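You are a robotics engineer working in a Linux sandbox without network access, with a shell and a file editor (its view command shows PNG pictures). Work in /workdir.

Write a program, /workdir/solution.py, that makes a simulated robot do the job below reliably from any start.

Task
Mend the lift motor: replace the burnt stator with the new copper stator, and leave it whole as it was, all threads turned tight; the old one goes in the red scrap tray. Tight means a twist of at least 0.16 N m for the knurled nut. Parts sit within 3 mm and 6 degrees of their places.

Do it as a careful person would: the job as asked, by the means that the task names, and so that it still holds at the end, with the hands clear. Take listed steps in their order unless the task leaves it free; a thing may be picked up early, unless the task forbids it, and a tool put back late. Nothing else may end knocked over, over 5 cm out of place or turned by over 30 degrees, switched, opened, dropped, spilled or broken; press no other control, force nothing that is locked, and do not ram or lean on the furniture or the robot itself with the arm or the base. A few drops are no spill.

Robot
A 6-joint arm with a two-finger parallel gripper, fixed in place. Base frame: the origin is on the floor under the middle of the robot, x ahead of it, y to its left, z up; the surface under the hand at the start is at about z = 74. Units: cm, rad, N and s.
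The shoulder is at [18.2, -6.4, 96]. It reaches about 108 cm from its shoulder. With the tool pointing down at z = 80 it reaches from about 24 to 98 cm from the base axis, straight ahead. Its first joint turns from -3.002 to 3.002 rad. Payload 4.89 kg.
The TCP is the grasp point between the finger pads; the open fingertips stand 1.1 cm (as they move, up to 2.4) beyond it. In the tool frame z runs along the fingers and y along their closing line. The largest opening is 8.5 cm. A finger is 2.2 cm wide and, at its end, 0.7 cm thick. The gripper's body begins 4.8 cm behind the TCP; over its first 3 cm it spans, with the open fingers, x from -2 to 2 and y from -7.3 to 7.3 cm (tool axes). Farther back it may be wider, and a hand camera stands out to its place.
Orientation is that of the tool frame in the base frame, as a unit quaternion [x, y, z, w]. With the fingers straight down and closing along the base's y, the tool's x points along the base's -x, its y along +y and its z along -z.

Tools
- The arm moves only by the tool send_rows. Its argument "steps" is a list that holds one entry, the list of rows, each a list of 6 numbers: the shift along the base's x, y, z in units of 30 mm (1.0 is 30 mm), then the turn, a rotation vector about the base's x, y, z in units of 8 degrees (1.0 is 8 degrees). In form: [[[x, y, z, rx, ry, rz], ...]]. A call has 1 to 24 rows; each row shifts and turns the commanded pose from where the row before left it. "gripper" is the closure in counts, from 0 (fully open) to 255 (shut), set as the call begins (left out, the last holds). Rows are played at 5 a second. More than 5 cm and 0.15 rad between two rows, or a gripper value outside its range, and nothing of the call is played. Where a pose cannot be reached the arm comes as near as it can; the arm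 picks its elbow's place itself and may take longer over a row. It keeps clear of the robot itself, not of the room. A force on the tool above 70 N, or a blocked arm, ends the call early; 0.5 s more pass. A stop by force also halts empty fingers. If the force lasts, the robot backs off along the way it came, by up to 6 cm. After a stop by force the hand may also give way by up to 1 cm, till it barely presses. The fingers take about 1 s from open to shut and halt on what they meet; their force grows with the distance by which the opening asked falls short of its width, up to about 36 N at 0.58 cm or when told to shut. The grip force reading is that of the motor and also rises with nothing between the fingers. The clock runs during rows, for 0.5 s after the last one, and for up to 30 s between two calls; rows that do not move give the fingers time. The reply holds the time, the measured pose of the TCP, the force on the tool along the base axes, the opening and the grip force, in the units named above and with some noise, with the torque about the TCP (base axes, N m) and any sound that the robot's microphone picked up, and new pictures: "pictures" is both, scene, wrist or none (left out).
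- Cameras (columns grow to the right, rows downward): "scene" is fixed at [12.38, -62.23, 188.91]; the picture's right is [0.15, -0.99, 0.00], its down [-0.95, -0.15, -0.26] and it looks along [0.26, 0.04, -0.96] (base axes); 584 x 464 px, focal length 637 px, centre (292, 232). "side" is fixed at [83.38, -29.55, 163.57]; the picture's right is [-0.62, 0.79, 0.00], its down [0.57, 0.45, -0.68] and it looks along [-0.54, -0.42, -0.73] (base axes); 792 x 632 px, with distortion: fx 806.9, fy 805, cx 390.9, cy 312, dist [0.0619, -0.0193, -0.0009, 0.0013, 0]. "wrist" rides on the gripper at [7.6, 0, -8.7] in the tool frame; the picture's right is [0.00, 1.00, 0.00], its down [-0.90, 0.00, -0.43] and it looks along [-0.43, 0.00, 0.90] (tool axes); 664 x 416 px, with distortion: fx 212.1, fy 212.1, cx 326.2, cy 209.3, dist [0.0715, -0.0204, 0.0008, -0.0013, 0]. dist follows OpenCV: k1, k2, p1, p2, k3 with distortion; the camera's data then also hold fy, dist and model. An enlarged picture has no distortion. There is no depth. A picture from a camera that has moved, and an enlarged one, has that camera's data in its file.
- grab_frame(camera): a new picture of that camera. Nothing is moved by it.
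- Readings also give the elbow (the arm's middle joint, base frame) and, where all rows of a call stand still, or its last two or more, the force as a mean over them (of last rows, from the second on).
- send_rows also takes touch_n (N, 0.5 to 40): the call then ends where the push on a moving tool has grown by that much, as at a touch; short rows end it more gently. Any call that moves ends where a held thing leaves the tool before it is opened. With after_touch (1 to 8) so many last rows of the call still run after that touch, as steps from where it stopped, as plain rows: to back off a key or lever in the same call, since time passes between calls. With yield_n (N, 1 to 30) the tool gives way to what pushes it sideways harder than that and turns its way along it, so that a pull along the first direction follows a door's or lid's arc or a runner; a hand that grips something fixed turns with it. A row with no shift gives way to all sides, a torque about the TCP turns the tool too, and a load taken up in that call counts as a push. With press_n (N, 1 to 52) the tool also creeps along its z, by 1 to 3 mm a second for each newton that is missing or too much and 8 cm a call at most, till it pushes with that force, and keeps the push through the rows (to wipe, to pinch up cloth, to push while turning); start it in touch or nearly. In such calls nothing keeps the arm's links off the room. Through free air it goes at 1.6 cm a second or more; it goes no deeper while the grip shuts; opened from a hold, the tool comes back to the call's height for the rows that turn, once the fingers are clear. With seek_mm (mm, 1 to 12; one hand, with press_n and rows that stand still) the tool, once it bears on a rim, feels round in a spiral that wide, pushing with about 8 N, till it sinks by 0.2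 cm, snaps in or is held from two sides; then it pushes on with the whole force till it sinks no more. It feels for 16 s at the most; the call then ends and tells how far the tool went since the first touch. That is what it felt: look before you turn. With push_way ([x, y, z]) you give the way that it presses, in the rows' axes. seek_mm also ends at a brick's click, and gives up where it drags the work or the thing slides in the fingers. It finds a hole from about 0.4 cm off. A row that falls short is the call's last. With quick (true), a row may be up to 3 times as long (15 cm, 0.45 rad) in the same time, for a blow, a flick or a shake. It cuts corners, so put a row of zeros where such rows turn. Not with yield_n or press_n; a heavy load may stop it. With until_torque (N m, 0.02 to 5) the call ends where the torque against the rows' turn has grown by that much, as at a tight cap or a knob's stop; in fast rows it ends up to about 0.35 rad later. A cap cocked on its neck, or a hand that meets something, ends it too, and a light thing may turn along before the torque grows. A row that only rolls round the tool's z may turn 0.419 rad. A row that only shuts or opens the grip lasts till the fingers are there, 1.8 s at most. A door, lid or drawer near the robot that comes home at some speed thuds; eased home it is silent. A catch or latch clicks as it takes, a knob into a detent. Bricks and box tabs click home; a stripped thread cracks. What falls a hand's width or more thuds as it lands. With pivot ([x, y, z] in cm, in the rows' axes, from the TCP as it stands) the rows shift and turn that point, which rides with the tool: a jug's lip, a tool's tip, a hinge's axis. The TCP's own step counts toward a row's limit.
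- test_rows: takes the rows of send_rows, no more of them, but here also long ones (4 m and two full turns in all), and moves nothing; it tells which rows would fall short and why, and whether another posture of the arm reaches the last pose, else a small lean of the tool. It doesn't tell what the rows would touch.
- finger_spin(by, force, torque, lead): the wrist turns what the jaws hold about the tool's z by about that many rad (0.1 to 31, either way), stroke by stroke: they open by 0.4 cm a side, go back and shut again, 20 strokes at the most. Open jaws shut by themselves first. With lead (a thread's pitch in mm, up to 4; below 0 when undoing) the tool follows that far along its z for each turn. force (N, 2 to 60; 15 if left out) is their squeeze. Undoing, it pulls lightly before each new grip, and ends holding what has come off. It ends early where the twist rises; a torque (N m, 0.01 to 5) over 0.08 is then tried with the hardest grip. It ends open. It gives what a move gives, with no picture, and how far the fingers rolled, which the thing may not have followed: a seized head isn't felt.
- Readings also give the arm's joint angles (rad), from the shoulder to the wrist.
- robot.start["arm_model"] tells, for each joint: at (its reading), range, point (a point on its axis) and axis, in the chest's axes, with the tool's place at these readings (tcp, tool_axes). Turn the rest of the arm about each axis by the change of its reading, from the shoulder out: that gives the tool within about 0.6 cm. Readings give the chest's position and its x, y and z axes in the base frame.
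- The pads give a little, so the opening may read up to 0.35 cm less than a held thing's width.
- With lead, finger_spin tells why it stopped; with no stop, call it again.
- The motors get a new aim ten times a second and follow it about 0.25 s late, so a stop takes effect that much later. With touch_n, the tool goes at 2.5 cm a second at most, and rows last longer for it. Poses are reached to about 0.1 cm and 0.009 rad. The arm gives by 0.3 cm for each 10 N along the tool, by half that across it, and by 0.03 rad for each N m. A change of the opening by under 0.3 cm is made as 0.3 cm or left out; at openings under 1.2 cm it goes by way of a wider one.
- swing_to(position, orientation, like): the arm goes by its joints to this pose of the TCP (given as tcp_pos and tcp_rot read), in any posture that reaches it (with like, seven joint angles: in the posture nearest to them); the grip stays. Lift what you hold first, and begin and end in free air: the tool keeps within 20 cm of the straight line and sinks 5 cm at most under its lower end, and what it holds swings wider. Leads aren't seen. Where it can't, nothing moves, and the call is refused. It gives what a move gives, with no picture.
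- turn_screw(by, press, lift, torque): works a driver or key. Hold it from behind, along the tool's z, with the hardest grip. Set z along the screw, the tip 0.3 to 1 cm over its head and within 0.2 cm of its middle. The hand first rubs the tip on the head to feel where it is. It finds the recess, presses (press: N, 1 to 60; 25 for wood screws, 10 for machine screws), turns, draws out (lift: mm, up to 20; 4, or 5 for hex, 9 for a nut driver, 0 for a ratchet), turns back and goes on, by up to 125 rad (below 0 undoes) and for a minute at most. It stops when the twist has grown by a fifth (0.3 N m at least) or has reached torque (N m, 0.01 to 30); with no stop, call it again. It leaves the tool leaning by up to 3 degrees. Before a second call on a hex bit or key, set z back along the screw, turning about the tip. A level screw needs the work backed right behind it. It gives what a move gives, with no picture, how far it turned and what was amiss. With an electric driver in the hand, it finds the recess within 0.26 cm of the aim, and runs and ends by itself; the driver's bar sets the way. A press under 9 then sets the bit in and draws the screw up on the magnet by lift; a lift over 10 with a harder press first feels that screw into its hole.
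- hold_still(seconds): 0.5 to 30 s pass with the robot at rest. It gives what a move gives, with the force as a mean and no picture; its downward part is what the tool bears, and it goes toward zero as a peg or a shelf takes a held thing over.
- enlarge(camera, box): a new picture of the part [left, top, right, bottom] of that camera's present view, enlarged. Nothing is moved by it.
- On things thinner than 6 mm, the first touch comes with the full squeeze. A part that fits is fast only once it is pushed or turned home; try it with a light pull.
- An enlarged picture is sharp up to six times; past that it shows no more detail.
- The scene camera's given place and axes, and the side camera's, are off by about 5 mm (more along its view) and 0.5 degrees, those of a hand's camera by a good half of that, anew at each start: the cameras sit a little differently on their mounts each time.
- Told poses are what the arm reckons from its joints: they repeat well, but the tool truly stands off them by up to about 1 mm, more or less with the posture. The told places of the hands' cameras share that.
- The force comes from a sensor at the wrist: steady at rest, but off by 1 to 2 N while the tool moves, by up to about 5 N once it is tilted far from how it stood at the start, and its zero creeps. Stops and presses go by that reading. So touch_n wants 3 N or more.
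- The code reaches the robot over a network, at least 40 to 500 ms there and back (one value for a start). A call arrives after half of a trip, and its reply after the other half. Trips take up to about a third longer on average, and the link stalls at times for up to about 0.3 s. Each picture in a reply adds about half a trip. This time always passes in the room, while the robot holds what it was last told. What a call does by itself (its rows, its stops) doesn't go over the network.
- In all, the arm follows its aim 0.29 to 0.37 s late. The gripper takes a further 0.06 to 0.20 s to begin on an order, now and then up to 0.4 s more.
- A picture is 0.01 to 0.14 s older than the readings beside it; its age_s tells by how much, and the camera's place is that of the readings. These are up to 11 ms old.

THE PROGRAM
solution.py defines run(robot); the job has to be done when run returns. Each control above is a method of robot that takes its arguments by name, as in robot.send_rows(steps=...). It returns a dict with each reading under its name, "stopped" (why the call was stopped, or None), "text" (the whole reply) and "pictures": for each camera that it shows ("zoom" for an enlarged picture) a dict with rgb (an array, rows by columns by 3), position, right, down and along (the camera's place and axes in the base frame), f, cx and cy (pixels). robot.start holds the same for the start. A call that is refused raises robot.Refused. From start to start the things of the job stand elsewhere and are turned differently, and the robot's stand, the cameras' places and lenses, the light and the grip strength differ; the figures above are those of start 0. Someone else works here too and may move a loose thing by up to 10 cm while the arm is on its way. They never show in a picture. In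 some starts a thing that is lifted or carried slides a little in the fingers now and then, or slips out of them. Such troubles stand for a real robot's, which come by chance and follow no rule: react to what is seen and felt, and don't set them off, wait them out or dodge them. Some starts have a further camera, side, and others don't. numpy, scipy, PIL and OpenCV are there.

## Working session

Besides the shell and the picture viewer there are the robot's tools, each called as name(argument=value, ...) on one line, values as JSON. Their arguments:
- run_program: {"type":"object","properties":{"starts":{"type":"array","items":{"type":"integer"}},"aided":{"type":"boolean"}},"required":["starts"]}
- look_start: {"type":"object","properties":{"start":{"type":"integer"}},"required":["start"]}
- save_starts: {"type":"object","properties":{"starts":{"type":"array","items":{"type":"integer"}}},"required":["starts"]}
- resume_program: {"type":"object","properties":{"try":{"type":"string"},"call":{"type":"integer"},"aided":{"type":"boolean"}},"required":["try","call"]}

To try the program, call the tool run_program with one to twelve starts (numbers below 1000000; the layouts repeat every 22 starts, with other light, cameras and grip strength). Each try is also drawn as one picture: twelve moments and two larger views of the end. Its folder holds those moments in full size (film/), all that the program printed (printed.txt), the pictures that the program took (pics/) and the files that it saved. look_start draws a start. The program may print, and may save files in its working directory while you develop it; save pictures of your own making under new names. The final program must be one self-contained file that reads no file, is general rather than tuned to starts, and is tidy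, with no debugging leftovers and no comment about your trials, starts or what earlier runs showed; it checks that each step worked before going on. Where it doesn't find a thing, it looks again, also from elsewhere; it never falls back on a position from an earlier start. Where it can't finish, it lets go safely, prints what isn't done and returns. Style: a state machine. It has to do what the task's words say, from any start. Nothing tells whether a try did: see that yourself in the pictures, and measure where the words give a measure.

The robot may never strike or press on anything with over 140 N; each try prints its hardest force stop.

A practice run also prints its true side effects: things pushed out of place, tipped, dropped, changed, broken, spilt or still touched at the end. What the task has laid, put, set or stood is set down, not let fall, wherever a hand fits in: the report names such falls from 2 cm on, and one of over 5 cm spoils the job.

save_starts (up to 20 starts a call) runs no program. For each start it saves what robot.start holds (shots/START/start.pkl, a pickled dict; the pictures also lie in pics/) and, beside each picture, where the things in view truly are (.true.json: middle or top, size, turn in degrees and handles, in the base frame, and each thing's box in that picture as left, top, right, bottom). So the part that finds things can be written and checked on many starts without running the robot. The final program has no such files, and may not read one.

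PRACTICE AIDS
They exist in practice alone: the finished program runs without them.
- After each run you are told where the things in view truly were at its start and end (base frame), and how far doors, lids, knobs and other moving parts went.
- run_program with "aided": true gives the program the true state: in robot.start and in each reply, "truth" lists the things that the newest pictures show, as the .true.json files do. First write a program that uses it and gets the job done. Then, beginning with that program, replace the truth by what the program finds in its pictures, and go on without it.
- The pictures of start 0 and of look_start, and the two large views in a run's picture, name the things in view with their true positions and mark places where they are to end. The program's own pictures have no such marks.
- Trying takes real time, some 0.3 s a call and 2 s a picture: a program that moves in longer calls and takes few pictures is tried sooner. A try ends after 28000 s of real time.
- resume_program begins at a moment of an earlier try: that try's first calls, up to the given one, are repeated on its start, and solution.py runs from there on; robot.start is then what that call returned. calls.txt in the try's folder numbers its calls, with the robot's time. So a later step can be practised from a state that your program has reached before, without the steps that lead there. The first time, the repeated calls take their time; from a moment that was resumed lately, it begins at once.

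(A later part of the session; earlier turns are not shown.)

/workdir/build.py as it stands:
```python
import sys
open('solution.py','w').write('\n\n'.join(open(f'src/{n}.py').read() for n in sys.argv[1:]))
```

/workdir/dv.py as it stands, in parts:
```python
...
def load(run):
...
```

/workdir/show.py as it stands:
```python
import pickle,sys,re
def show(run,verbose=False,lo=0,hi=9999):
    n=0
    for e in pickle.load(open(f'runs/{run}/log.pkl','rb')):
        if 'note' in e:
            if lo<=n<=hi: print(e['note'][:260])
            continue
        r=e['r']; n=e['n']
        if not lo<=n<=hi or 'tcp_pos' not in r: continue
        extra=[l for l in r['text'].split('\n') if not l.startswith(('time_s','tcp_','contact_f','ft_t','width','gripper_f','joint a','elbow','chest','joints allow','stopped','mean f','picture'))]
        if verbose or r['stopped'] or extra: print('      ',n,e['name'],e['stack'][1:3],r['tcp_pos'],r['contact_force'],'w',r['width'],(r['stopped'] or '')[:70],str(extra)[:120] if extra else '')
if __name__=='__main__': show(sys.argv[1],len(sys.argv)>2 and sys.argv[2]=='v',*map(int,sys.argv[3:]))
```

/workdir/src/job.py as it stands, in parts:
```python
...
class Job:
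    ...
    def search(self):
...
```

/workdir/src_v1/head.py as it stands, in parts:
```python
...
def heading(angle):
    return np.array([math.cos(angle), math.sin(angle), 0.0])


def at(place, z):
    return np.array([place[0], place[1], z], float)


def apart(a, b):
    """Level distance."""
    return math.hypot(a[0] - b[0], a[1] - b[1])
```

```bash
cd /workdir && python3 show.py 014_start0 v | cut -c1-220; python3 - <<'EOF'
import pickle
for e in pickle.load(open('runs/014_start0/log.pkl','rb')):
    if 'r' in e and e['name']=='send_rows': print(e['n'], len(e['args']['steps'][0]), e['args']['steps'][0][0], e['r']['text'][-500:]); break
EOF
python3 show.py 014_start14 | cut -c1-200 | sed -n '33,200p'
```

```text
       0 start ['_run_code', '_run_module_as_main'] [-18.3, -75.4, 101.35] [0.2, -0.1, 0.0] w 8.52  
> survey  t 0.0
       1 send_rows ['rise_to', 'survey'] [-18.29, -75.41, 104.06] [0.2, -0.1, -0.1] w 8.52  
       3 send_rows ['survey', 'g'] [-17.06, -75.11, 103.99] [0.0, 0.1, 0.2] w 8.52  ["out of reach, approached as far as the arm can: row 1 (row 1: the arm would meet the robot's body; short by 2.1 cm and
> survey  t 2.6
       5 send_rows ['survey', 'g'] [-17.08, -75.11, 103.99] [-0.4, -0.1, 0.2] w 8.52  ["out of reach, approached as far as the arm can: row 1 (row 1: the arm would meet the robot's body; short by 3.5 cm and
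> survey  t 4.0
       7 send_rows ['survey', 'g'] [-17.08, -75.11, 103.99] [-0.2, 0.0, 0.3] w 8.52  ["out of reach, approached as far as the arm can: row 1 (row 1: the arm would meet the robot's body; short by 3.5 cm and
> survey  t 5.3
       9 send_rows ['survey', 'g'] [-17.08, -75.11, 104.0] [-0.1, -0.2, 0.2] w 8.52  ["out of reach, approached as far as the arm can: row 1 (row 1: the arm would meet the robot's body; short by 3.5 cm and
1 2 [0.0, 0.0, 0.4416666666666676, 0.014323940103625152, 0.0, 0.0] time_s: 1.3
tcp_pos: [-18.29, -75.41, 104.06]
tcp_rot: [0.0, 1.0, -0.001, 0.0]
contact_force: [0.2, -0.1, -0.1]
ft_torque: [0.02, 0.03, -0.02]
width: 8.52
gripper_force: 0.0
joint angles: [-2.053, 0.747, 0.0, 0.798, 1.546, 1.571, -2.053]
elbow: [-6.7, -25.89, 127.21]
joints allow a turn about the tool's z of: [5.061, -0.873]
chest position: [-0.02, 0.0, 96.0]
chest axes: [[1.0, 0.0, 0.0], [0.0, 1.0, 0.0], [0.0, 0.0, 1.0]]
    spot [ 1. 23.  0.]
       57 send_rows ['set_down', 'park'] [59.02, -42.38, 76.53] [0.2, -0.4, 0.6] w 2.41 stopped in row 15: the force on the tool changed by as much as was ask 
> locate propeller t 278.7
    sight [ 58.87 -42.29  75.51] [1.1 0.1] spin 0.0 q 0.91 TRUE [59.0, -42.4, 74.7] yaw 179.0 tilt 0
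    blade_spin 179.5 TRUE [59.0, -42.4, 74.7] yaw 179.0 tilt 0
    judge [ 58.9  -42.29  75.43] [0. 0. 1.] NEXT
> next propeller t 281.7
> locate bell t 281.7
    sight [ 57.9  -65.37  81.7 ] [ 0.2 -0.1] spin 0.02 q 0.96 TRUE [58.0, -65.5, 80.5] yaw 180.0 tilt 0
    judge [ 57.95 -65.37  81.58] [0. 0. 1.] GRASP
> grasp bell t 284.2
    choose_grasp [0. 0.] facing 359.5
> park bell t 295.4
    spot [-7.5 14.5  0. ]
       74 send_rows ['set_down', 'park'] [50.48, -50.9, 84.99] [-0.1, 0.1, 0.6] w 0.72 stopped in row 4: the held thing left the tool; the commanded pose is  ['heard: thud']
> locate bell t 302.0
    sight [ 48.04 -53.26  76.83] [0. 0.] spin -0.87 q 0.0 TRUE [46.6, -61.5, 75.7] yaw 164.0 tilt 180
> examine bell t 304.5
    sight [ 50.44 -41.42  79.43] [0. 0.] spin -13.86 q 0.0 TRUE [46.6, -61.5, 75.7] yaw 164.0 tilt 180
    sight [ 52.16 -40.94  79.43] [0. 0.] spin -5.97 q 0.0 TRUE [46.6, -61.5, 75.7] yaw 164.0 tilt 180
    sight [ 52.52 -43.06  79.43] [0. 0.] spin 20.3 q 0.0 TRUE [46.6, -61.5, 75.7] yaw 164.0 tilt 180
    sight [ 50.24 -41.26  78.63] [0. 0.] spin -14.73 q 0.0 TRUE [46.6, -61.5, 75.7] yaw 164.0 tilt 180
    sight [ 52.44 -40.94  78.63] [0. 0.] spin -4.35 q 0.0 TRUE [46.6, -61.5, 75.7] yaw 164.0 tilt 180
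    sight [ 52.56 -46.18  78.63] [0. 0.] spin -19.56 q 0.0 TRUE [46.6, -61.5, 75.7] yaw 164.0 tilt 180
    sight [ 50.8  -41.62  80.23] [0. 0.] spin -12.93 q 0.0 TRUE [46.6, -61.5, 75.7] yaw 164.0 tilt 180
    sight [ 51.88 -40.98  80.23] [0. 0.] spin -7.25 q 0.0 TRUE [46.6, -61.5, 75.7] yaw 164.0 tilt 180
    sight [ 52.4  -43.42  80.23] [0. 0.] spin 19.61 q 0.0 TRUE [46.6, -61.5, 75.7] yaw 164.0 tilt 180
    fit_outline None TRUE [46.6, -61.5, 75.7] yaw 164.0 tilt 180
> search bell t 317.9
    find_loose [[47.0, -61.6, 75.4], [30.2, -61.0, 75.4], [38.0, -57.7, 75.4], [33.5, -68.8, 75.4], [41.3, -67.0, 75.4]] TRUE [46.6, -61.5, 75.7] yaw 164.0 tilt 180
> locate bell t 322.4
    sight [ 47.03 -61.31  76.92] [ -1.9 -17.3] spin 15.71 q 0.12 TRUE [46.6, -61.5, 75.7] yaw 164.0 tilt 180
> examine bell t 325.2
    sight [ 47.52 -61.32  77.94] [17.3 25. ] spin -11.68 q 0.13 TRUE [46.6, -61.5, 75.7] yaw 164.0 tilt 180
    sight [ 46.4  -60.89  77.43] [0. 0.] spin -13.62 q 0.0 TRUE [46.6, -61.5, 75.7] yaw 164.0 tilt 180
    sight [ 45.86 -62.02  77.95] [-27.3   6.2] spin 18.67 q 0.14 TRUE [46.6, -61.5, 75.7] yaw 164.0 tilt 180
    sight [ 45.86 -61.46  75.77] [15.5 16.2] spin 14.8 q 0.14 TRUE [46.6, -61.5, 75.7] yaw 164.0 tilt 180
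    sight [ 46.69 -61.34  79.32] [19.9 24.3] spin 18.22 q 0.15 TRUE [46.6, -61.5, 75.7] yaw 164.0 tilt 180
    sight [ 46.99 -60.83  75.01] [6.  0.7] spin 6.36 q 0.13 TRUE [46.6, -61.5, 75.7] yaw 164.0 tilt 180
    sight [ 46.79 -61.27  76.43] [ 7.1 17.9] spin 11.26 q 0.12 TRUE [46.6, -61.5, 75.7] yaw 164.0 tilt 180
    sight [ 46.55 -61.3   76.02] [-24.1  13.6] spin -3.0 q 0.12 TRUE [46.6, -61.5, 75.7] yaw 164.0 tilt 180
    sight [ 45.84 -61.85  78.23] [0. 0.] spin -10.1 q 0.0 TRUE [46.6, -61.5, 75.7] yaw 164.0 tilt 180
    fit_outline (array([ 46.56, -61.45,  77.09]), array([ 0.  , -0.01,  1.  ])) TRUE [46.6, -61.5, 75.7] yaw 164.0 tilt 180
    judge [ 46.55 -61.44  74.63] [-0. -0. -1.] GRASP
> grasp bell t 338.9
    choose_grasp [225.   0.] facing 359.5
> park bell t 355.4
    spot [24.5 29.5  0. ]
       105 send_rows ['set_down', 'park'] [82.47, -35.92, 77.18] [-0.5, 0.6, 0.2] w 5.69 stopped in row 15: the force on the tool changed by as much as was ask 
> locate bell t 370.2
    sight [ 82.27 -35.96  79.16] [-17.9 -26.6] spin -6.29 q 0.16 TRUE [82.4, -35.9, 75.7] yaw -95.0 tilt 180
> examine bell t 373.5
    sight [ 82.68 -34.92  78.67] [-17.    8.7] spin 18.04 q 0.13 TRUE [82.4, -35.9, 75.7] yaw -95.0 tilt 180
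    sight [ 81.39 -35.64  78.36] [ -9.6 -18.8] spin -15.95 q 0.13 TRUE [82.4, -35.9, 75.7] yaw -95.0 tilt 180
    sight [ 81.71 -36.67  78.51] [-21.2   4.3] spin 18.04 q 0.13 TRUE [82.4, -35.9, 75.7] yaw -95.0 tilt 180
    sight [ 82.94 -35.26  77.77] [ 0.6 30.3] spin 8.13 q 0.14 TRUE [82.4, -35.9, 75.7] yaw -95.0 tilt 180
    sight [ 82.55 -35.86  75.15] [-8.6 20.5] spin 5.49 q 0.13 TRUE [82.4, -35.9, 75.7] yaw -95.0 tilt 180
    sight [ 82.19 -36.19  76.71] [-23.9 -18.6] spin -10.23 q 0.12 TRUE [82.4, -35.9, 75.7] yaw -95.0 tilt 180
    sight [ 82.99 -34.62  79.56] [-17.5  12.8] spin -1.65 q 0.15 TRUE [82.4, -35.9, 75.7] yaw -95.0 tilt 180
    sight [ 80.98 -35.56  79.63] [ -3.9 -21.1] spin 18.12 q 0.13 TRUE [82.4, -35.9, 75.7] yaw -95.0 tilt 180
    sight [ 81.44 -36.89  79.77] [-16.1  14.1] spin 5.79 q 0.15 TRUE [82.4, -35.9, 75.7] yaw -95.0 tilt 180
    fit_outline (array([ 82.29, -35.72,  74.63]), array([-0.  ,  0.01, -1.  ])) TRUE [82.4, -35.9, 75.7] yaw -95.0 tilt 180
    judge [ 82.29 -35.73  74.63] [-0. -0. -1.] TURN_OVER
> turn_over bell t 386.5
> locate bell t 400.6
       125 send_rows ['hover', 'locate'] [84.85, -31.54, 90.47] [-1.3, -1.0, 0.3] w 7.67  ['out of reach, approached as far as the arm can: row 1 (row 1: joint 3 at its end (1 is at the shoulder); sho
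> locate bell t 403.3
       126 send_rows ['hover', 'locate'] [84.64, -31.66, 90.46] [-0.6, -1.1, 0.7] w 7.67  ['out of reach, approached as far as the arm can: row 1 (row 1: joint 3 at its end (1 is at the shoulder); sho
> locate bell t 404.2
       127 send_rows ['hover', 'locate'] [84.55, -31.7, 90.46] [-1.2, -1.4, -0.1] w 7.67  ['out of reach, approached as far as the arm can: row 1 (row 1: joint 3 at its end (1 is at the shoulder); sho
> locate bell t 405.3
       128 send_rows ['hover', 'locate'] [84.37, -31.75, 90.38] [-0.7, -1.3, 0.7] w 7.67  ['out of reach, approached as far as the arm can: row 1 (row 1: joint 3 at its end (1 is at the shoulder); sho
```

View /workdir/runs/014_start14/film.png

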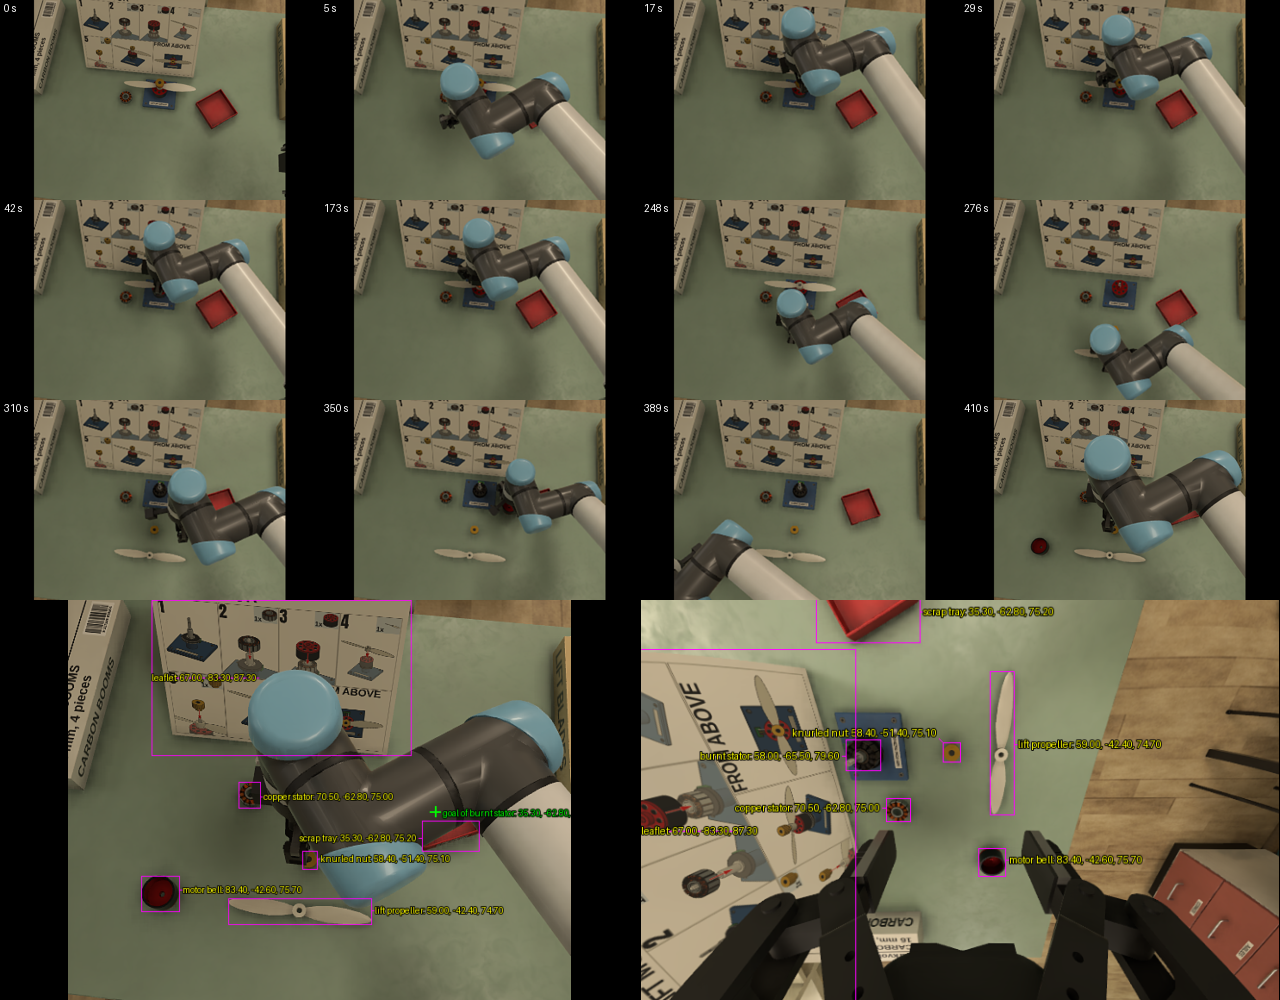

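```bash
cd /workdir && python3 - <<'EOF'
import pickle, numpy as np
for run in ('014_start0','014_start2','014_start3','014_start9'):
  for e in pickle.load(open(f'runs/{run}/log.pkl','rb')):
    if 'r' in e and e['n'] in (0,3): 
        print(run, e['n'], e['r']['tcp_pos'], e['r']['joint angles'], e['r']['elbow'], e['r']['chest position'])
        if e['n']==3 and e['name']=='send_rows': print(len(e['args']['steps'][0]), np.round(e['args']['steps'][0][0],2), [l for l in e['r']['text'].split('\n') if 'reach' in l])
s=pickle.load(open('shots/0/start.pkl','rb')); print(s['arm_model']); print(s.keys())
for i in range(22):
    s=pickle.load(open(f'shots/{i}/start.pkl','rb')); print(i, s['tcp_pos'], s['joint angles'], s['chest position'], s['pictures']['scene']['position'])
EOF
python3 show.py 014_start14 v 96 128 | cut -c1-200 | grep -v sight; grep -c . runs/014_start14/calls.txt
```

```text
014_start0 0 [-18.3, -75.4, 101.35] [-2.053, 0.747, 0.0, 0.864, 1.613, 1.571, -2.053] [-6.8, -25.92, 127.2] [-0.02, 0.0, 96.0]
014_start0 3 [-17.06, -75.11, 103.99] [-2.04, 0.726, 0.0, 0.834, 1.562, 1.571, -2.014] [-6.1, -25.5, 127.8] [-0.02, 0.0, 96.0]
18 [ 1.08  0.25 -0.    0.01 -0.   -0.5 ] ["out of reach, approached as far as the arm can: row 1 (row 1: the arm would meet the robot's body; short by 2.1 cm and 0.052 rad)"]
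014_start2 0 [-26.66, -72.85, 114.28] [-2.161, 0.874, 0.0, 0.298, 1.171, 1.571, -2.161] [-11.62, -27.49, 123.29] [0.01, 0.01, 96.0]
    fit_outline (array([ 46.56, -61.45,  77.09]), array([ 0.  , -0.01,  1.  ])) TRUE [46.6, -61.5, 75.7] yaw 164.0 tilt 180
    judge [ 46.55 -61.44  74.63] [-0. -0. -1.] GRASP
> grasp bell t 338.9
    choose_grasp [225.   0.] facing 359.5
       97 send_rows ['hover', 'reach_round'] [46.47, -61.31, 90.63] [-0.2, 0.2, 0.3] w 7.78  
       98 send_rows ['reach_round', 'grasp'] [46.51, -61.37, 83.14] [-0.1, 0.3, 0.4] w 7.78  
       99 send_rows ['reach_round', 'grasp'] [46.5, -61.43, 77.17] [0.5, 0.5, 0.0] w 7.78  
       100 send_rows ['take_hold', 'grasp'] [46.51, -61.43, 77.18] [0.4, -0.1, 0.5] w 5.69  
       101 send_rows ['rise_to', 'lift'] [46.45, -61.38, 90.62] [-0.3, -0.1, -1.4] w 5.69  
> park bell t 355.4
    spot [24.5 29.5  0. ]
       102 send_rows ['set_down', 'park'] [81.06, -36.86, 90.63] [0.4, -0.4, -0.8] w 5.69  
       103 send_rows ['set_down', 'park'] [82.47, -35.85, 90.63] [-0.6, 0.2, -1.7] w 5.69  
       104 send_rows ['set_down', 'park'] [82.51, -35.92, 81.27] [0.4, 0.2, -1.5] w 5.69  
       105 send_rows ['set_down', 'park'] [82.47, -35.92, 77.18] [-0.5, 0.6, 0.2] w 5.69 stopped in row 15: the force on the tool changed by as much as was ask 
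       106 send_rows ['set_down', 'park'] [82.47, -35.92, 77.18] [-0.5, 0.4, -0.3] w 7.2  
       107 send_rows ['back_off', 'set_down'] [82.45, -35.92, 82.17] [0.1, 0.0, -0.6] w 7.2  
> locate bell t 370.2
       108 send_rows ['rise_to', 'hover'] [82.44, -35.91, 90.55] [-0.4, 0.3, -0.7] w 7.2  
       109 send_rows ['hover', 'locate'] [82.45, -35.88, 90.54] [0.1, 0.1, -1.1] w 7.7  
> examine bell t 373.5
       112 send_rows ['hover', 'examine'] [82.48, -35.84, 92.54] [0.0, -0.1, -0.2] w 7.7  
       114 send_rows ['hover', 'examine'] [82.49, -35.83, 92.5] [-0.5, -0.3, 0.0] w 7.7  
       116 send_rows ['hover', 'examine'] [82.49, -35.82, 92.5] [0.2, 0.2, -1.2] w 7.7  
    fit_outline (array([ 82.29, -35.72,  74.63]), array([-0.  ,  0.01, -1.  ])) TRUE [82.4, -35.9, 75.7] yaw -95.0 tilt 180
    judge [ 82.29 -35.73  74.63] [-0. -0. -1.] TURN_OVER
> turn_over bell t 386.5
       118 send_rows ['hover', 'reach_round'] [85.61, -30.93, 90.55] [-0.6, -0.8, -0.8] w 7.7  
       119 send_rows ['reach_round', 'turn_over'] [85.61, -30.92, 80.07] [-1.5, -1.1, 1.2] w 7.7  
       120 send_rows ['reach_round', 'turn_over'] [82.76, -35.03, 76.63] [-0.7, -0.6, 0.7] w 7.7  
       121 send_rows ['take_hold', 'turn_over'] [82.76, -35.01, 76.63] [-0.8, -0.8, 0.9] w 0.0  
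       122 send_rows ['take_hold', 'turn_over'] [82.76, -35.02, 76.63] [-0.5, -0.4, 0.8] w 7.67  
       123 send_rows ['back_off', 'take_hold'] [85.1, -31.56, 79.5] [-1.3, -1.8, 0.4] w 7.67  
> locate bell t 400.6
       124 send_rows ['rise_to', 'hover'] [84.88, -31.56, 90.54] [-1.6, -1.2, 0.7] w 7.67  
       125 send_rows ['hover', 'locate'] [84.85, -31.54, 90.47] [-1.3, -1.0, 0.3] w 7.67  ['out of reach, approached as far as the arm can: row 1 (row 1: joint 3 at its end (1 is at the shoulder); sho
> locate bell t 403.3
       126 send_rows ['hover', 'locate'] [84.64, -31.66, 90.46] [-0.6, -1.1, 0.7] w 7.67  ['out of reach, approached as far as the arm can: row 1 (row 1: joint 3 at its end (1 is at the shoulder); sho
> locate bell t 404.2
       127 send_rows ['hover', 'locate'] [84.55, -31.7, 90.46] [-1.2, -1.4, -0.1] w 7.67  ['out of reach, approached as far as the arm can: row 1 (row 1: joint 3 at its end (1 is at the shoulder); sho
> locate bell t 405.3
       128 send_rows ['hover', 'locate'] [84.37, -31.75, 90.38] [-0.7, -1.3, 0.7] w 7.67  ['out of reach, approached as far as the arm can: row 1 (row 1: joint 3 at its end (1 is at the shoulder); sho
129Traceback (most recent call last):
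  File "<stdin>", line 5, in <module>
KeyError: 'tcp_pos'
```

```bash
cd /workdir && python3 - <<'EOF'
import pickle, numpy as np
s=pickle.load(open('shots/0/start.pkl','rb')); print(s['arm_model']); print(s.keys())
for i in range(22):
    s=pickle.load(open(f'shots/{i}/start.pkl','rb')); print(i, s['tcp_pos'], s['joint angles'], s['chest position'], np.round(s['pictures']['scene']['position']))
for run in ('014_start2',):
  for e in pickle.load(open(f'runs/{run}/log.pkl','rb')):
    if 'r' in e and e['name']=='send_rows': 
        print(run, e['n'], e['r']['tcp_pos'], e['r']['joint angles'], [l for l in e['r']['text'].split('\n') if 'reach' in l])
EOF
cat runs/014_start0/calls.txt | cut -c1-200
```

```text
{'at': [-2.05251, 0.7477, 0.0, 0.86446, 1.61338, 1.57045, -2.05233], 'range': [[-2.96706, 2.96706], [-1.65806, 1.95477], [0.0, 0.0], [0.03491, 2.86234], [-1.15192, 4.76475], [-2.96706, 2.96706], [-3.05433, 3.05433]], 'point': [[6.0, 0.0, 0.0], [18.23, -6.39, 0.0], [18.23, -6.39, 0.0], [-6.77, -25.93, 31.16], [-24.91, -60.64, 29.54], [-13.66, -66.53, 29.54], [-18.29, -75.4, 19.55]], 'axis': [[0.0, 0.0, 1.0], [0.8862, -0.4633, 0.0], [0.0, 0.0, 0.0], [0.8862, -0.4633, 0.0], [-0.8862, 0.4633, 0.0], [0.4633, 0.8862, -0.0013], [-0.0003, -0.0013, -1.0]], 'slides': [False, False, False, False, False, False, False], 'tcp': [-18.29, -75.42, 5.35], 'tool_axes': [[-1.0, 0.0001, 0.0003], [0.0001, 1.0, -0.0013], [-0.0003, -0.0013, -1.0]]}
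dict_keys(['stopped', 'text', 'time_s', 'tcp_pos', 'tcp_rot', 'contact_force', 'ft_torque', 'width', 'gripper_force', 'joint angles', 'elbow', 'chest position', 'chest axes', 'pictures', 'arm_model'])
0 [-18.3, -75.4, 101.35] [-2.053, 0.747, 0.0, 0.864, 1.613, 1.571, -2.053] [-0.02, 0.0, 96.0] [ 12. -62. 189.]
1 [0.45, -52.73, 114.36] [-1.93, 0.049, 0.0, 1.518, 1.569, 1.571, -1.93] [-0.0, -0.0, 96.01] [ 23. -50. 182.]
2 [-26.66, -72.85, 114.28] [-2.161, 0.874, 0.0, 0.298, 1.171, 1.571, -2.161] [0.01, 0.01, 96.0] [ 20. -49. 180.]
3 [31.16, -48.02, 104.17] [-1.337, 0.108, 0.0, 1.717, 1.826, 1.571, -1.337] [0.02, -0.0, 95.98] [ 12. -47. 168.]
4 [29.69, -31.51, 107.8] [-1.274, -0.283, 0.0, 1.977, 1.695, 1.571, -1.274] [-0.0, 0.01, 96.0] [ 37. -61. 176.]
5 [40.33, -42.56, 109.04] [-1.14, 0.098, 0.0, 1.602, 1.7, 1.571, -1.14] [0.02, -0.0, 96.01] [ 55. -36. 168.]
6 [40.72, -40.29, 110.87] [-1.114, 0.058, 0.0, 1.599, 1.656, 1.571, -1.114] [-0.01, -0.0, 95.99] [ 44. -68. 179.]
7 [-1.99, -55.99, 106.74] [-1.951, 0.15, 0.0, 1.6, 1.752, 1.571, -1.951] [0.01, -0.03, 95.99] [ 46. -27. 177.]
8 [19.95, -40.01, 110.9] [-1.557, -0.211, 0.0, 1.845, 1.634, 1.571, -1.557] [-0.01, -0.0, 96.0] [ 52. -35. 173.]
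9 [38.97, -42.21, 103.45] [-1.161, 0.098, 0.0, 1.749, 1.845, 1.571, -1.161] [-0.0, -0.0, 95.99] [ 42. -52. 170.]
10 [-1.92, -49.92, 106.7] [-1.997, 0.005, 0.0, 1.759, 1.766, 1.571, -1.997] [-0.02, 0.0, 96.0] [ 62. -40. 175.]
11 [19.9, -43.7, 111.78] [-1.56, -0.124, 0.0, 1.751, 1.627, 1.571, -1.56] [0.01, -0.01, 96.01] [ 59. -41. 170.]
12 [36.57, -27.62, 113.68] [-1.066, -0.243, 0.0, 1.798, 1.555, 1.571, -1.065] [0.02, -0.0, 96.01] [ 53. -34. 174.]
13 [-1.42, -56.09, 106.01] [-1.941, 0.154, 0.0, 1.616, 1.772, 1.571, -1.943] [0.01, -0.0, 96.0] [ 13. -51. 173.]
14 [26.9, -37.69, 110.4] [-1.381, -0.192, 0.0, 1.843, 1.651, 1.571, -1.381] [0.0, 0.02, 95.97] [ 53. -29. 172.]
15 [24.23, -36.41, 106.23] [-1.442, -0.241, 0.0, 1.988, 1.747, 1.571, -1.442] [0.01, -0.01, 96.01] [ 53. -44. 179.]
16 [35.87, -26.76, 112.37] [-1.072, -0.272, 0.0, 1.854, 1.581, 1.571, -1.073] [-0.01, 0.01, 96.01] [ 31. -19. 205.]
17 [3.29, -45.01, 107.54] [-1.932, -0.133, 0.0, 1.868, 1.735, 1.571, -1.932] [-0.01, -0.0, 95.99] [  7. -34. 211.]
18 [-0.68, -62.0, 107.19] [-1.894, 0.288, 0.0, 1.419, 1.709, 1.571, -1.894] [-0.01, 0.01, 96.0] [ 49. -32. 172.]
19 [56.2, -2.42, 104.82] [-0.319, 0.01, 0.0, 1.805, 1.813, 1.569, -0.319] [-0.0, -0.02, 96.0] [ 70.  25. 176.]
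20 [40.1, -17.75, 111.98] [-0.834, -0.314, 0.0, 1.89, 1.576, 1.573, -0.834] [-0.02, 0.01, 96.01] [ 63. -40. 178.]
21 [58.39, -4.7, 106.18] [-0.347, 0.059, 0.0, 1.719, 1.777, 1.571, -0.347] [-0.01, -0.01, 95.99] [ 59. -33. 186.]
014_start2 2 [-25.12, -72.76, 114.02] [-2.145, 0.822, 0.0, 0.4, 1.222, 1.571, -2.112] ["out of reach, approached as far as the arm can: row 1 (row 1: the arm would meet the robot's body; short by 1.8 cm and 0.035 rad)"]
014_start2 4 [-25.13, -72.78, 114.01] [-2.145, 0.824, 0.0, 0.4, 1.222, 1.571, -2.112] ["out of reach, approached as far as the arm can: row 1 (row 1: the arm would meet the robot's body; short by 3.5 cm and 0.07 rad)"]
014_start2 6 [-25.14, -72.78, 114.01] [-2.145, 0.824, 0.0, 0.4, 1.222, 1.571, -2.112] ["out of reach, approached as far as the arm can: row 1 (row 1: the arm would meet the robot's body; short by 3.5 cm and 0.07 rad)"]
014_start2 8 [-25.13, -72.78, 114.01] [-2.145, 0.824, 0.0, 0.4, 1.222, 1.571, -2.112] ["out of reach, approached as far as the arm can: row 1 (row 1: the arm would meet the robot's body; short by 3.5 cm and 0.07 rad)"]
1 1.3 s send_rows
2 1.4 s grab_frame
3 2.6 s send_rows
4 2.8 s grab_frame
5 4.0 s send_rows
6 4.1 s grab_frame
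7 5.3 s send_rows
8 5.4 s grab_frame
9 6.7 s send_rows
```

View /workdir/runs/014_start0/film.png

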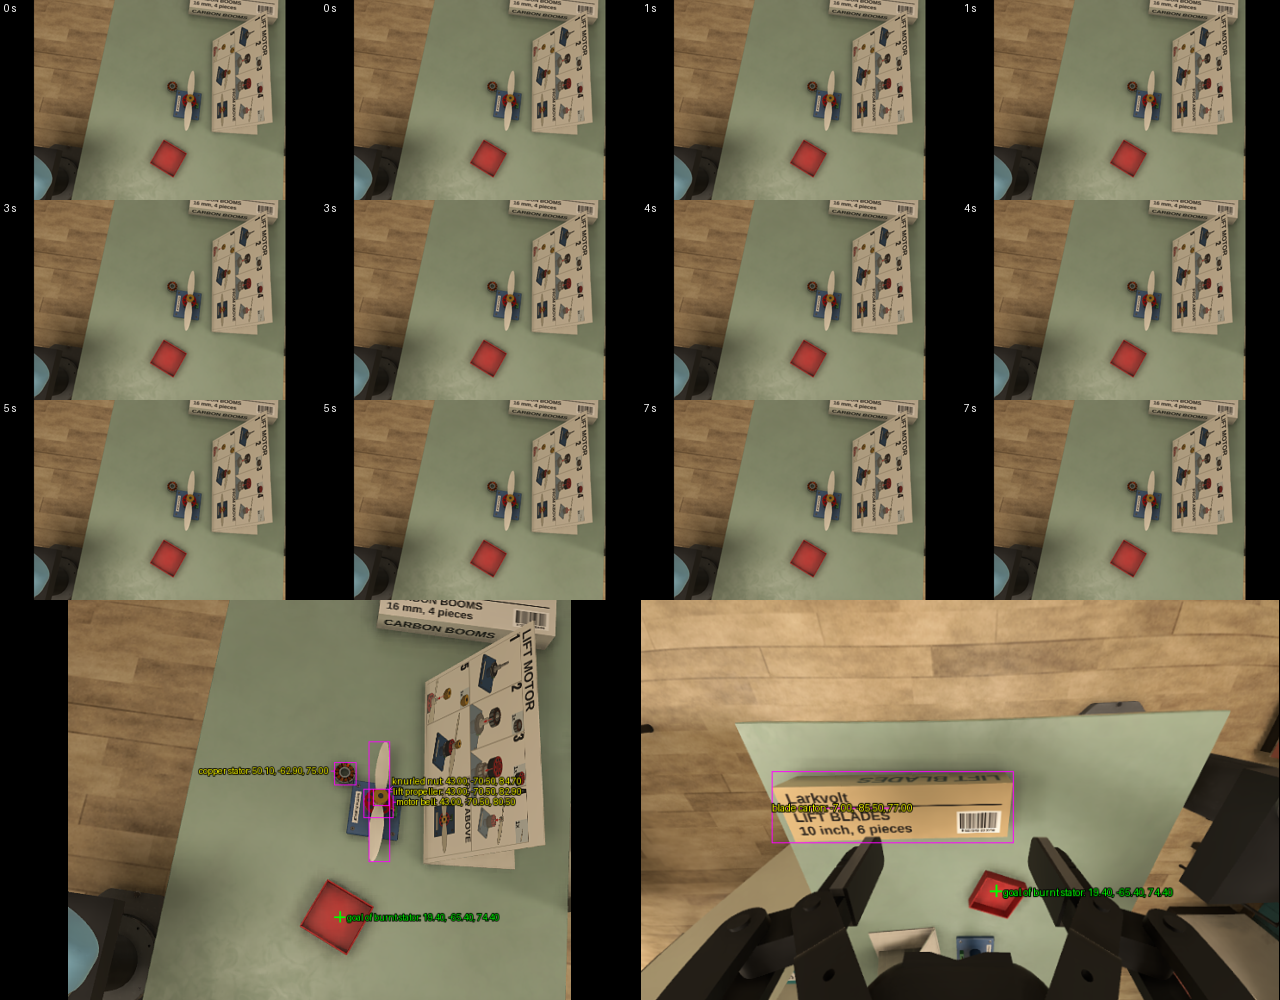

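```bash
cd /workdir && cat > src/probe.py <<'EOF'
def run(robot):
    def test(name, rows):
        try:
            r = robot.test_rows(steps=[rows]); print(name, '->', r['text'][:420].replace('\n',' | '))
        except robot.Refused as e: print(name, 'refused', e)
    test('x+', [[1,0,0,0,0,0]]*20)
    test('y+', [[0,1,0,0,0,0]]*8)
    test('z+', [[0,0,1,0,0,0]]*4)
    test('z-', [[0,0,-1,0,0,0]]*3)
    test('yaw-', [[0,0,0,0,0,-1]]*16)
    test('yaw+', [[0,0,0,0,0,1]]*4)
    test('xy', [[1,0.25,0,0,0,0]]*18)
    test('xyyaw', [[1.08,0.25,0,0,0,-0.5]]*18)
    test('in,x', [[0.3,1,0,0,0,0]]*7+[[1,0,0,0,0,0]]*16)
EOF
python3 build.py head probe
```

```text
(no output)
```

run_program(starts=[0,2], aided=true)

```text
start 0: the program ran to its end; ended at 1 s after 9 calls; force stops 0; side effects: none; picture: runs/015_start0/film.png
truly, at the start (base frame, cm): copper stator middle [50.1, -62.9, 75.0], turned -164.0 degrees; motor bell middle [43.0, -70.5, 80.5], turned 180.0 degrees; lift propeller middle [43.0, -70.5, 82.9], turned 180.0 degrees; knurled nut middle [43.0, -70.5, 84.7], turned 180.0 degrees; red scrap tray top [19.4, -65.4, 74.4], turned 157.0 degrees; blade carton middle [-7.0, -85.5, 77.0], turned 90.0 degrees
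truly, at the end (base frame, cm): copper stator middle [50.1, -62.9, 75.0], turned -164.0 degrees; motor bell middle [43.0, -70.5, 80.5], turned 180.0 degrees; lift propeller middle [43.0, -70.5, 82.9], turned 180.0 degrees; knurled nut middle [43.0, -70.5, 84.7], turned 180.0 degrees; red scrap tray top [19.4, -65.4, 74.4], turned 157.0 degrees; blade carton middle [-7.0, -85.5, 77.0], turned 90.0 degrees
x+ -> every row is in reach
y+ -> would fall short: row 1, 2, 3, 4, 5, 6, 7, 8 (row 1: the arm would meet the robot's body; short by 2.9 cm and 0.0 rad; no clear posture reaches the last pose from here)
z+ -> every row is in reach
z- -> every row is in reach
yaw- -> every row is in reach
yaw+ -> every row is in reach
xy -> would fall short: row 1, 2, 3, 4, 5, 6, 7, 8, 9, 10, 11, 12, 13, 14, 15, 16, 17, 18 (row 1: the arm would meet the robot's body; short by 2.2 cm and 0.0 rad; another posture of the arm reaches the last pose)
xyyaw -> would fall short: row 1, 2, 3, 4, 5, 6, 7, 8, 9, 10, 11, 12, 13, 14, 15, 16, 17, 18 (row 1: the arm would meet the robot's body; short by 2.1 cm and 0.052 rad; another posture of the arm reaches the last pose)
in,x -> would fall short: row 1, 2, 3, 4, 5, 6, 7 (row 1: the arm would meet the robot's body; short by 3.0 cm and 0.0 rad; another posture of the arm reaches the last pose)

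start 2: the program ran to its end; ended at 4 s after 9 calls; force stops 0; side effects: none; picture: runs/015_start2/film.png
truly, at the start (base frame, cm): copper stator middle [44.9, -83.1, 75.0], turned 153.0 degrees; motor bell middle [38.0, -75.5, 80.5], turned 180.0 degrees; lift propeller middle [38.0, -75.5, 82.9], turned 180.0 degrees; knurled nut middle [38.0, -75.5, 84.7], turned 180.0 degrees; red scrap tray top [19.9, -71.4, 74.4], turned 146.0 degrees; blade carton middle [-12.0, -90.5, 77.0], turned 90.0 degrees
truly, at the end (base frame, cm): copper stator middle [44.9, -83.1, 75.0], turned 153.0 degrees; motor bell middle [38.0, -75.5, 80.5], turned 180.0 degrees; lift propeller middle [38.0, -75.5, 82.9], turned 180.0 degrees; knurled nut middle [38.0, -75.5, 84.7], turned 180.0 degrees; red scrap tray top [19.9, -71.4, 74.4], turned 146.0 degrees; blade carton middle [-12.0, -90.5, 77.0], turned 90.0 degrees
x+ -> would fall short: row 1, 2, 3, 4, 5, 6, 7, 8, 9, 10, 11, 12, 13, 14, 15, 16, 17, 18, 19, 20 (row 1: the arm would meet the robot's body; short by 0.7 cm and 0.0 rad; another posture of the arm reaches the last pose)
y+ -> would fall short: row 1, 2, 3, 4, 5, 6, 7, 8 (row 1: the arm would meet the robot's body; short by 2.4 cm and 0.0 rad; no clear posture reaches the last pose from here; it does with the tool turned by [-0.262, 0.0, 0.0] rad about the base axes)
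z+ -> would fall short: row 1, 2, 3, 4 (row 1: joint 3 at its end (1 is at the shoulder); short by 1.0 cm and 0.0 rad; no clear posture reaches the last pose from here)
z- -> would fall short: row 1, 2, 3 (row 1: the arm would meet the robot's body; short by 1.2 cm and 0.0 rad; no clear posture reaches the last pose from here)
yaw- -> every row is in reach
yaw+ -> every row is in reach
xy -> would fall short: row 1, 2, 3, 4, 5, 6, 7, 8, 9, 10, 11, 12, 13, 14, 15, 16, 17, 18 (row 1: the arm would meet the robot's body; short by 1.9 cm and 0.0 rad; another posture of the arm reaches the last pose)
xyyaw -> would fall short: row 1, 2, 3, 4, 5, 6, 7, 8, 9, 10, 11, 12, 13, 14, 15, 16, 17, 18 (row 1: the arm would meet the robot's body; short by 2.1 cm and 0.052 rad; another posture of the arm reaches the last pose)
in,x -> would fall short: row 1, 2, 3, 4, 5, 6, 7, 8, 9, 10, 11, 12, 13, 14, 15, 16, 17, 18, 19, 20, 21, 22, 23 (row 1: the arm would meet the robot's body; short by 2.6 cm and 0.0 rad; another posture of the arm reaches the last pose)
```

```bash
cd /workdir && cat > src/probe.py <<'EOF'
import re
def run(robot):
    p0 = np.array(robot.start['tcp_pos']); b = np.array([6.0, 0, 0])
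    a0 = math.atan2(p0[1], p0[0]-6); r0 = apart(p0, b)
    for z in (90.0, 104.0):
      for r in (45, 60, 70, 80):
        out = []
        for lo, hi in ((-1.5, -2.6), (-1.3, 1.3)):
            pts = [p0, at(b + r0*heading(a0/2 + lo/2), p0[2]), at(b + r0*heading(lo), p0[2]), at(b + r*heading(lo), z)]
            ang = np.linspace(lo, hi, 21)
            pts += [at(b + r*heading(a), z) for a in ang[1:]]
            rows = [list((q-p)/3) + [0, 0, 0] for p, q in zip(pts, pts[1:])]
            t = robot.test_rows(steps=[rows])['text']
            m = re.search(r'short: row ([\d, ]+) \(row \d+: ([^;]*)', t)
            if m:
                ks = [int(k) for k in m.group(1).split(',')]
                out.append('%s rows %d..%d ang %.2f..%.2f' % (m.group(2)[-20:], ks[0], ks[-1], ang[max(ks[0]-3, 0)], ang[max(ks[-1]-3,0)]))
            else: out.append(t[:30])
        print(z, r, out)
EOF
python3 build.py head probe
```

```text
(no output)
```

run_program(starts=[0,2,10], aided=true)

```text
start 0: the program ran to its end; ended at 3 s after 16 calls; force stops 0; side effects: none; picture: runs/016_start0/film.png
truly, at the start (base frame, cm): copper stator middle [50.1, -62.9, 75.0], turned -164.0 degrees; motor bell middle [43.0, -70.5, 80.5], turned 180.0 degrees; lift propeller middle [43.0, -70.5, 82.9], turned 180.0 degrees; knurled nut middle [43.0, -70.5, 84.7], turned 180.0 degrees; red scrap tray top [19.4, -65.4, 74.4], turned 157.0 degrees; blade carton middle [-7.0, -85.5, 77.0], turned 90.0 degrees
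truly, at the end (base frame, cm): copper stator middle [50.1, -62.9, 75.0], turned -164.0 degrees; motor bell middle [43.0, -70.5, 80.5], turned 180.0 degrees; lift propeller middle [43.0, -70.5, 82.9], turned 180.0 degrees; knurled nut middle [43.0, -70.5, 84.7], turned 180.0 degrees; red scrap tray top [19.4, -65.4, 74.4], turned 157.0 degrees; blade carton middle [-7.0, -85.5, 77.0], turned 90.0 degrees
90.0 45 ["eet the robot's body rows 7..23 ang -1.72..-2.60", 'every row is in reach']
90.0 60 ["eet the robot's body rows 7..23 ang -1.72..-2.60", 'every row is in reach']
90.0 70 ["eet the robot's body rows 9..23 ang -1.83..-2.60", 'every row is in reach']
90.0 80 ["eet the robot's body rows 12..23 ang -2.00..-2.60", 'every row is in reach']
104.0 45 ["eet the robot's body rows 6..23 ang -1.67..-2.60", 'every row is in reach']
104.0 60 ["eet the robot's body rows 8..23 ang -1.77..-2.60", 'every row is in reach']
104.0 70 ["eet the robot's body rows 8..23 ang -1.77..-2.60", 'every row is in reach']
104.0 80 ["eet the robot's body rows 11..23 ang -1.94..-2.60", 'every row is in reach']

start 2: the program ran to its end; ended at 8 s after 16 calls; force stops 0; side effects: none; picture: runs/016_start2/film.png
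truly, at the start (base frame, cm): copper stator middle [44.9, -83.1, 75.0], turned 153.0 degrees; motor bell middle [38.0, -75.5, 80.5], turned 180.0 degrees; lift propeller middle [38.0, -75.5, 82.9], turned 180.0 degrees; knurled nut middle [38.0, -75.5, 84.7], turned 180.0 degrees; red scrap tray top [19.9, -71.4, 74.4], turned 146.0 degrees; blade carton middle [-12.0, -90.5, 77.0], turned 90.0 degrees
truly, at the end (base frame, cm): copper stator middle [44.9, -83.1, 75.0], turned 153.0 degrees; motor bell middle [38.0, -75.5, 80.5], turned 180.0 degrees; lift propeller middle [38.0, -75.5, 82.9], turned 180.0 degrees; knurled nut middle [38.0, -75.5, 84.7], turned 180.0 degrees; red scrap tray top [19.9, -71.4, 74.4], turned 146.0 degrees; blade carton middle [-12.0, -90.5, 77.0], turned 90.0 degrees
90.0 45 ["eet the robot's body rows 7..23 ang -1.72..-2.60", 'every row is in reach']
90.0 60 ["eet the robot's body rows 7..23 ang -1.72..-2.60", 'every row is in reach']
90.0 70 ["eet the robot's body rows 9..23 ang -1.83..-2.60", 'every row is in reach']
90.0 80 ["eet the robot's body rows 12..23 ang -2.00..-2.60", 'every row is in reach']
104.0 45 ["eet the robot's body rows 6..23 ang -1.67..-2.60", 'every row is in reach']
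104.0 60 ["eet the robot's body rows 8..23 ang -1.77..-2.60", 'every row is in reach']
104.0 70 ["eet the robot's body rows 8..23 ang -1.77..-2.60", 'every row is in reach']
104.0 80 ["eet the robot's body rows 11..23 ang -1.94..-2.60", 'every row is in reach']

start 10: the program ran to its end; ended at 2 s after 16 calls; force stops 0; side effects: none; picture: runs/016_start10/film.png
truly, at the start (base frame, cm): copper stator middle [67.2, -70.5, 75.0], turned -148.0 degrees; motor bell middle [48.0, -65.5, 80.5], turned 180.0 degrees; lift propeller middle [48.0, -65.5, 82.9], turned 180.0 degrees; knurled nut middle [48.0, -65.5, 84.7], turned 180.0 degrees; red scrap tray top [27.4, -62.4, 74.4], turned -146.0 degrees; blade carton middle [-2.0, -80.5, 77.0], turned 90.0 degrees
truly, at the end (base frame, cm): copper stator middle [67.2, -70.5, 75.0], turned -148.0 degrees; motor bell middle [48.0, -65.5, 80.5], turned 180.0 degrees; lift propeller middle [48.0, -65.5, 82.9], turned 180.0 degrees; knurled nut middle [48.0, -65.5, 84.7], turned 180.0 degrees; red scrap tray top [27.4, -62.4, 74.4], turned -146.0 degrees; blade carton middle [-2.0, -80.5, 77.0], turned 90.0 degrees
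90.0 45 ["eet the robot's body rows 7..23 ang -1.72..-2.60", 'every row is in reach']
90.0 60 ["eet the robot's body rows 7..23 ang -1.72..-2.60", 'every row is in reach']
90.0 70 ["eet the robot's body rows 9..23 ang -1.83..-2.60", 'every row is in reach']
90.0 80 ["eet the robot's body rows 12..23 ang -2.00..-2.60", 'every row is in reach']
104.0 45 ["eet the robot's body rows 6..23 ang -1.67..-2.60", 'every row is in reach']
104.0 60 ["eet the robot's body rows 8..23 ang -1.77..-2.60", 'every row is in reach']
104.0 70 ["eet the robot's body rows 8..23 ang -1.77..-2.60", 'every row is in reach']
104.0 80 ["eet the robot's body rows 11..23 ang -1.94..-2.60", 'every row is in reach']
```

```bash
cd /workdir && cat > tr.py <<'EOF'
import pickle,sys
last={}
for e in pickle.load(open(f'runs/{sys.argv[1]}/log.pkl','rb')):
    if 'r' not in e: continue
    for t in e['r'].get('truth',[]):
        if len(sys.argv)>2 and not any(k in t['name'] for k in sys.argv[2:]): continue
        v=(t.get('centre') or t.get('top'),t.get('yaw'),t.get('tilt'))
        if last.get(t['name'])!=v: print(e['n'],e['tag'],t['name'],v); last[t['name']]=v
EOF
python3 tr.py 014_start14 'scrap tray' bell; python3 show.py 014_start18 | grep -v "sight" | cut -c1-170 | sed -n '28,75p'; for s in 3 5 9 11 13 18 19 20 21; do echo $s $(python3 show.py 014_start$s | grep '^>' | awk '{print substr($2,1,4)}' | tr '\n' ' ' | sed 's/loca/L/g; s/next/|/g; s/gras/G/g; s/park/P/g; s/moun/M/g'); done
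```

```text
0  motor bell ([58.0, -65.5, 80.5], 180.0, 0)
0  red scrap tray ([36.8, -61.8, 74.4], -144.0, None)
0  scrap tray ([36.8, -61.8, 75.2], -144.0, 0)
70 grasp bell motor bell ([58.0, -65.4, 80.5], 180.0, 1)
71 grasp bell motor bell ([58.0, -65.4, 82.5], 180.0, 1)
72 grasp bell motor bell ([58.0, -65.4, 89.4], 176.0, 0)
73 park bell motor bell ([50.5, -50.9, 89.4], 176.0, 0)
74 park bell motor bell ([46.6, -61.5, 75.7], 164.0, 180)
74 park bell red scrap tray ([35.3, -62.8, 74.4], -156.0, None)
74 park bell scrap tray ([35.3, -62.8, 75.2], -156.0, 0)
100 grasp bell motor bell ([46.5, -61.4, 75.7], 164.0, 180)
101 grasp bell motor bell ([46.5, -61.3, 89.1], 164.0, 180)
102 park bell motor bell ([81.0, -36.9, 89.2], -99.0, 180)
103 park bell motor bell ([82.4, -35.9, 89.2], -95.0, 180)
104 park bell motor bell ([82.4, -35.9, 79.8], -95.0, 180)
105 park bell motor bell ([82.4, -35.9, 75.7], -95.0, 180)
119 turn_over bell motor bell ([83.4, -42.6, 75.7], -97.0, 180)
> park propeller t 270.0
    spot [ 1. 23.  0.]
       57 send_rows ['set_down', 'park'] [48.83, -42.55, 76.49] [-0.1, 0.2, 0.6] w 2.36 stopped in row 15: the force on the tool changed by as much as was ask 
> locate propeller t 281.8
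    blade_spin 175.5 TRUE [48.9, -42.5, 74.7] yaw 175.0 tilt 0
    judge [ 48.82 -42.54  75.41] [0. 0. 1.] NEXT
> next propeller t 284.9
> locate bell t 284.9
    judge [ 47.89 -65.51  81.61] [0. 0. 1.] GRASP
> grasp bell t 287.2
    choose_grasp [-0.  0.] facing 360.5
> park bell t 298.2
    spot [10.  14.5  0. ]
       75 send_rows ['set_down', 'park'] [57.9, -51.04, 76.8] [0.0, 0.4, 1.0] w 5.68 stopped in row 14: the force on the tool changed by as much as was ask 
> locate bell t 309.1
    judge [ 57.86 -51.01  76.81] [0. 0. 1.] NEXT
> next bell t 312.1
> locate burnt stator t 312.1
    judge [ 47.89 -65.5   80.59] [0. 0. 1.] GRASP
> grasp burnt stator t 314.3
    choose_grasp [-0.  0.] facing 360.5
> scrap burnt stator t 325.4
    find_tray (array([ 28.6, -59.2,  75.8]), 78) {'name': 'red scrap tray', 'top': [28.6, -59.0, 74.4], 'size': [10.0, 10.0], 'yaw': 170.0}
       95 send_rows ['set_down', 'scrap'] [28.68, -59.26, 77.52] [-0.1, 0.0, 0.9] w 4.56 stopped in row 13: the force on the tool changed by as much as was ask 
> locate burnt stator t 337.7
    find_tray (array([ 28.7, -58.8,  75.8]), 78) {'name': 'red scrap tray', 'top': [28.6, -59.0, 74.4], 'size': [10.0, 10.0], 'yaw': 170.0}
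> examine burnt stator t 340.9
    judge [ 28.62 -59.21  76.25] [-0.02  0.01  1.  ] NEXT
> next burnt stator t 355.5
> search copper stator t 355.5
    find_loose [[58.8, -65.3, 75.4], [47.1, -51.5, 75.4]] TRUE [58.9, -65.1, 75.0] yaw -159.0 tilt 0
> locate copper stator t 355.5
    judge [ 58.79 -65.07  76.01] [0. 0. 1.] GRASP
> grasp copper stator t 358.5
    choose_grasp [201.   0.] facing 360.5
> mount copper stator t 373.8
    measure_hold True [ 0.1  -0.07  0.68] [-0.1  0.1]
       121 send_rows ['mount', 'g'] [47.82, -65.56, 81.32] [0.2, 0.3, 0.9] w 4.56 stopped in row 20: the force on the tool changed by as much as was ask 
> locate copper stator t 383.8
    judge [ 47.89 -65.49  80.45] [0. 0. 1.] NEXT
> next copper stator t 390.2
> locate bell t 390.2
    judge [ 57.85 -51.03  76.81] [0. 0. 1.] GRASP
> grasp bell t 392.4
    choose_grasp [44.  0.] facing 360.5
       134 send_rows ['rise_to', 'lift'] [57.82, -51.0, 90.5] [-0.3, 0.7, -0.2] w 4.2 stopped in row 12: the held thing left the tool; the commanded pose is ['heard: thud
> locate bell t 406.5
> examine bell t 408.4
3 surv cali | L G unsc P L | L G P L | L G P L | L G scra L | sear L G M L | L G M L | L G M L | L G M tigh L | insp
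5 surv cali | L G unsc P L | L G P L | L G P L | L G scra L | sear L G P L G M L | L G M L | L G L exam sear L G M L | L G M tigh L | insp
9 surv cali | L G unsc P L | L G P L | L G P L | L G scra L | sear L G P L G M L | L G M L | L G M L | L G M tigh L | insp
11 surv cali | L G unsc P L | L G P L | L G P L | L G scra L | sear L G M L | L G M L | L G M L | L G M tigh L | insp
13 surv cali | L G unsc P L | L G P L | L G P L | L G scra L | sear L G P L G M L | L G M L | L G M L | L G M tigh L | insp
18 surv cali | L G unsc P L | L G P L | L G P L | L G scra L exam | sear L G M L | L G L exam G M P L exam G M L | L G M L | L G M tigh L | insp
19 surv cali | L G unsc P L | L G P L | L G P L | L G scra L | sear L G M L | L G M L | L G M L | L G M tigh L | insp
20 surv cali | L G unsc P L | L G P L | L G P L | L G scra L | sear L G L exam G M L | L G M L | L G M L | L G M tigh L | insp
21 surv cali | L G unsc P L | L G P L | L G P L | L G scra L | sear L G M L | L G M L | L G M L | L G M tigh L | insp
```

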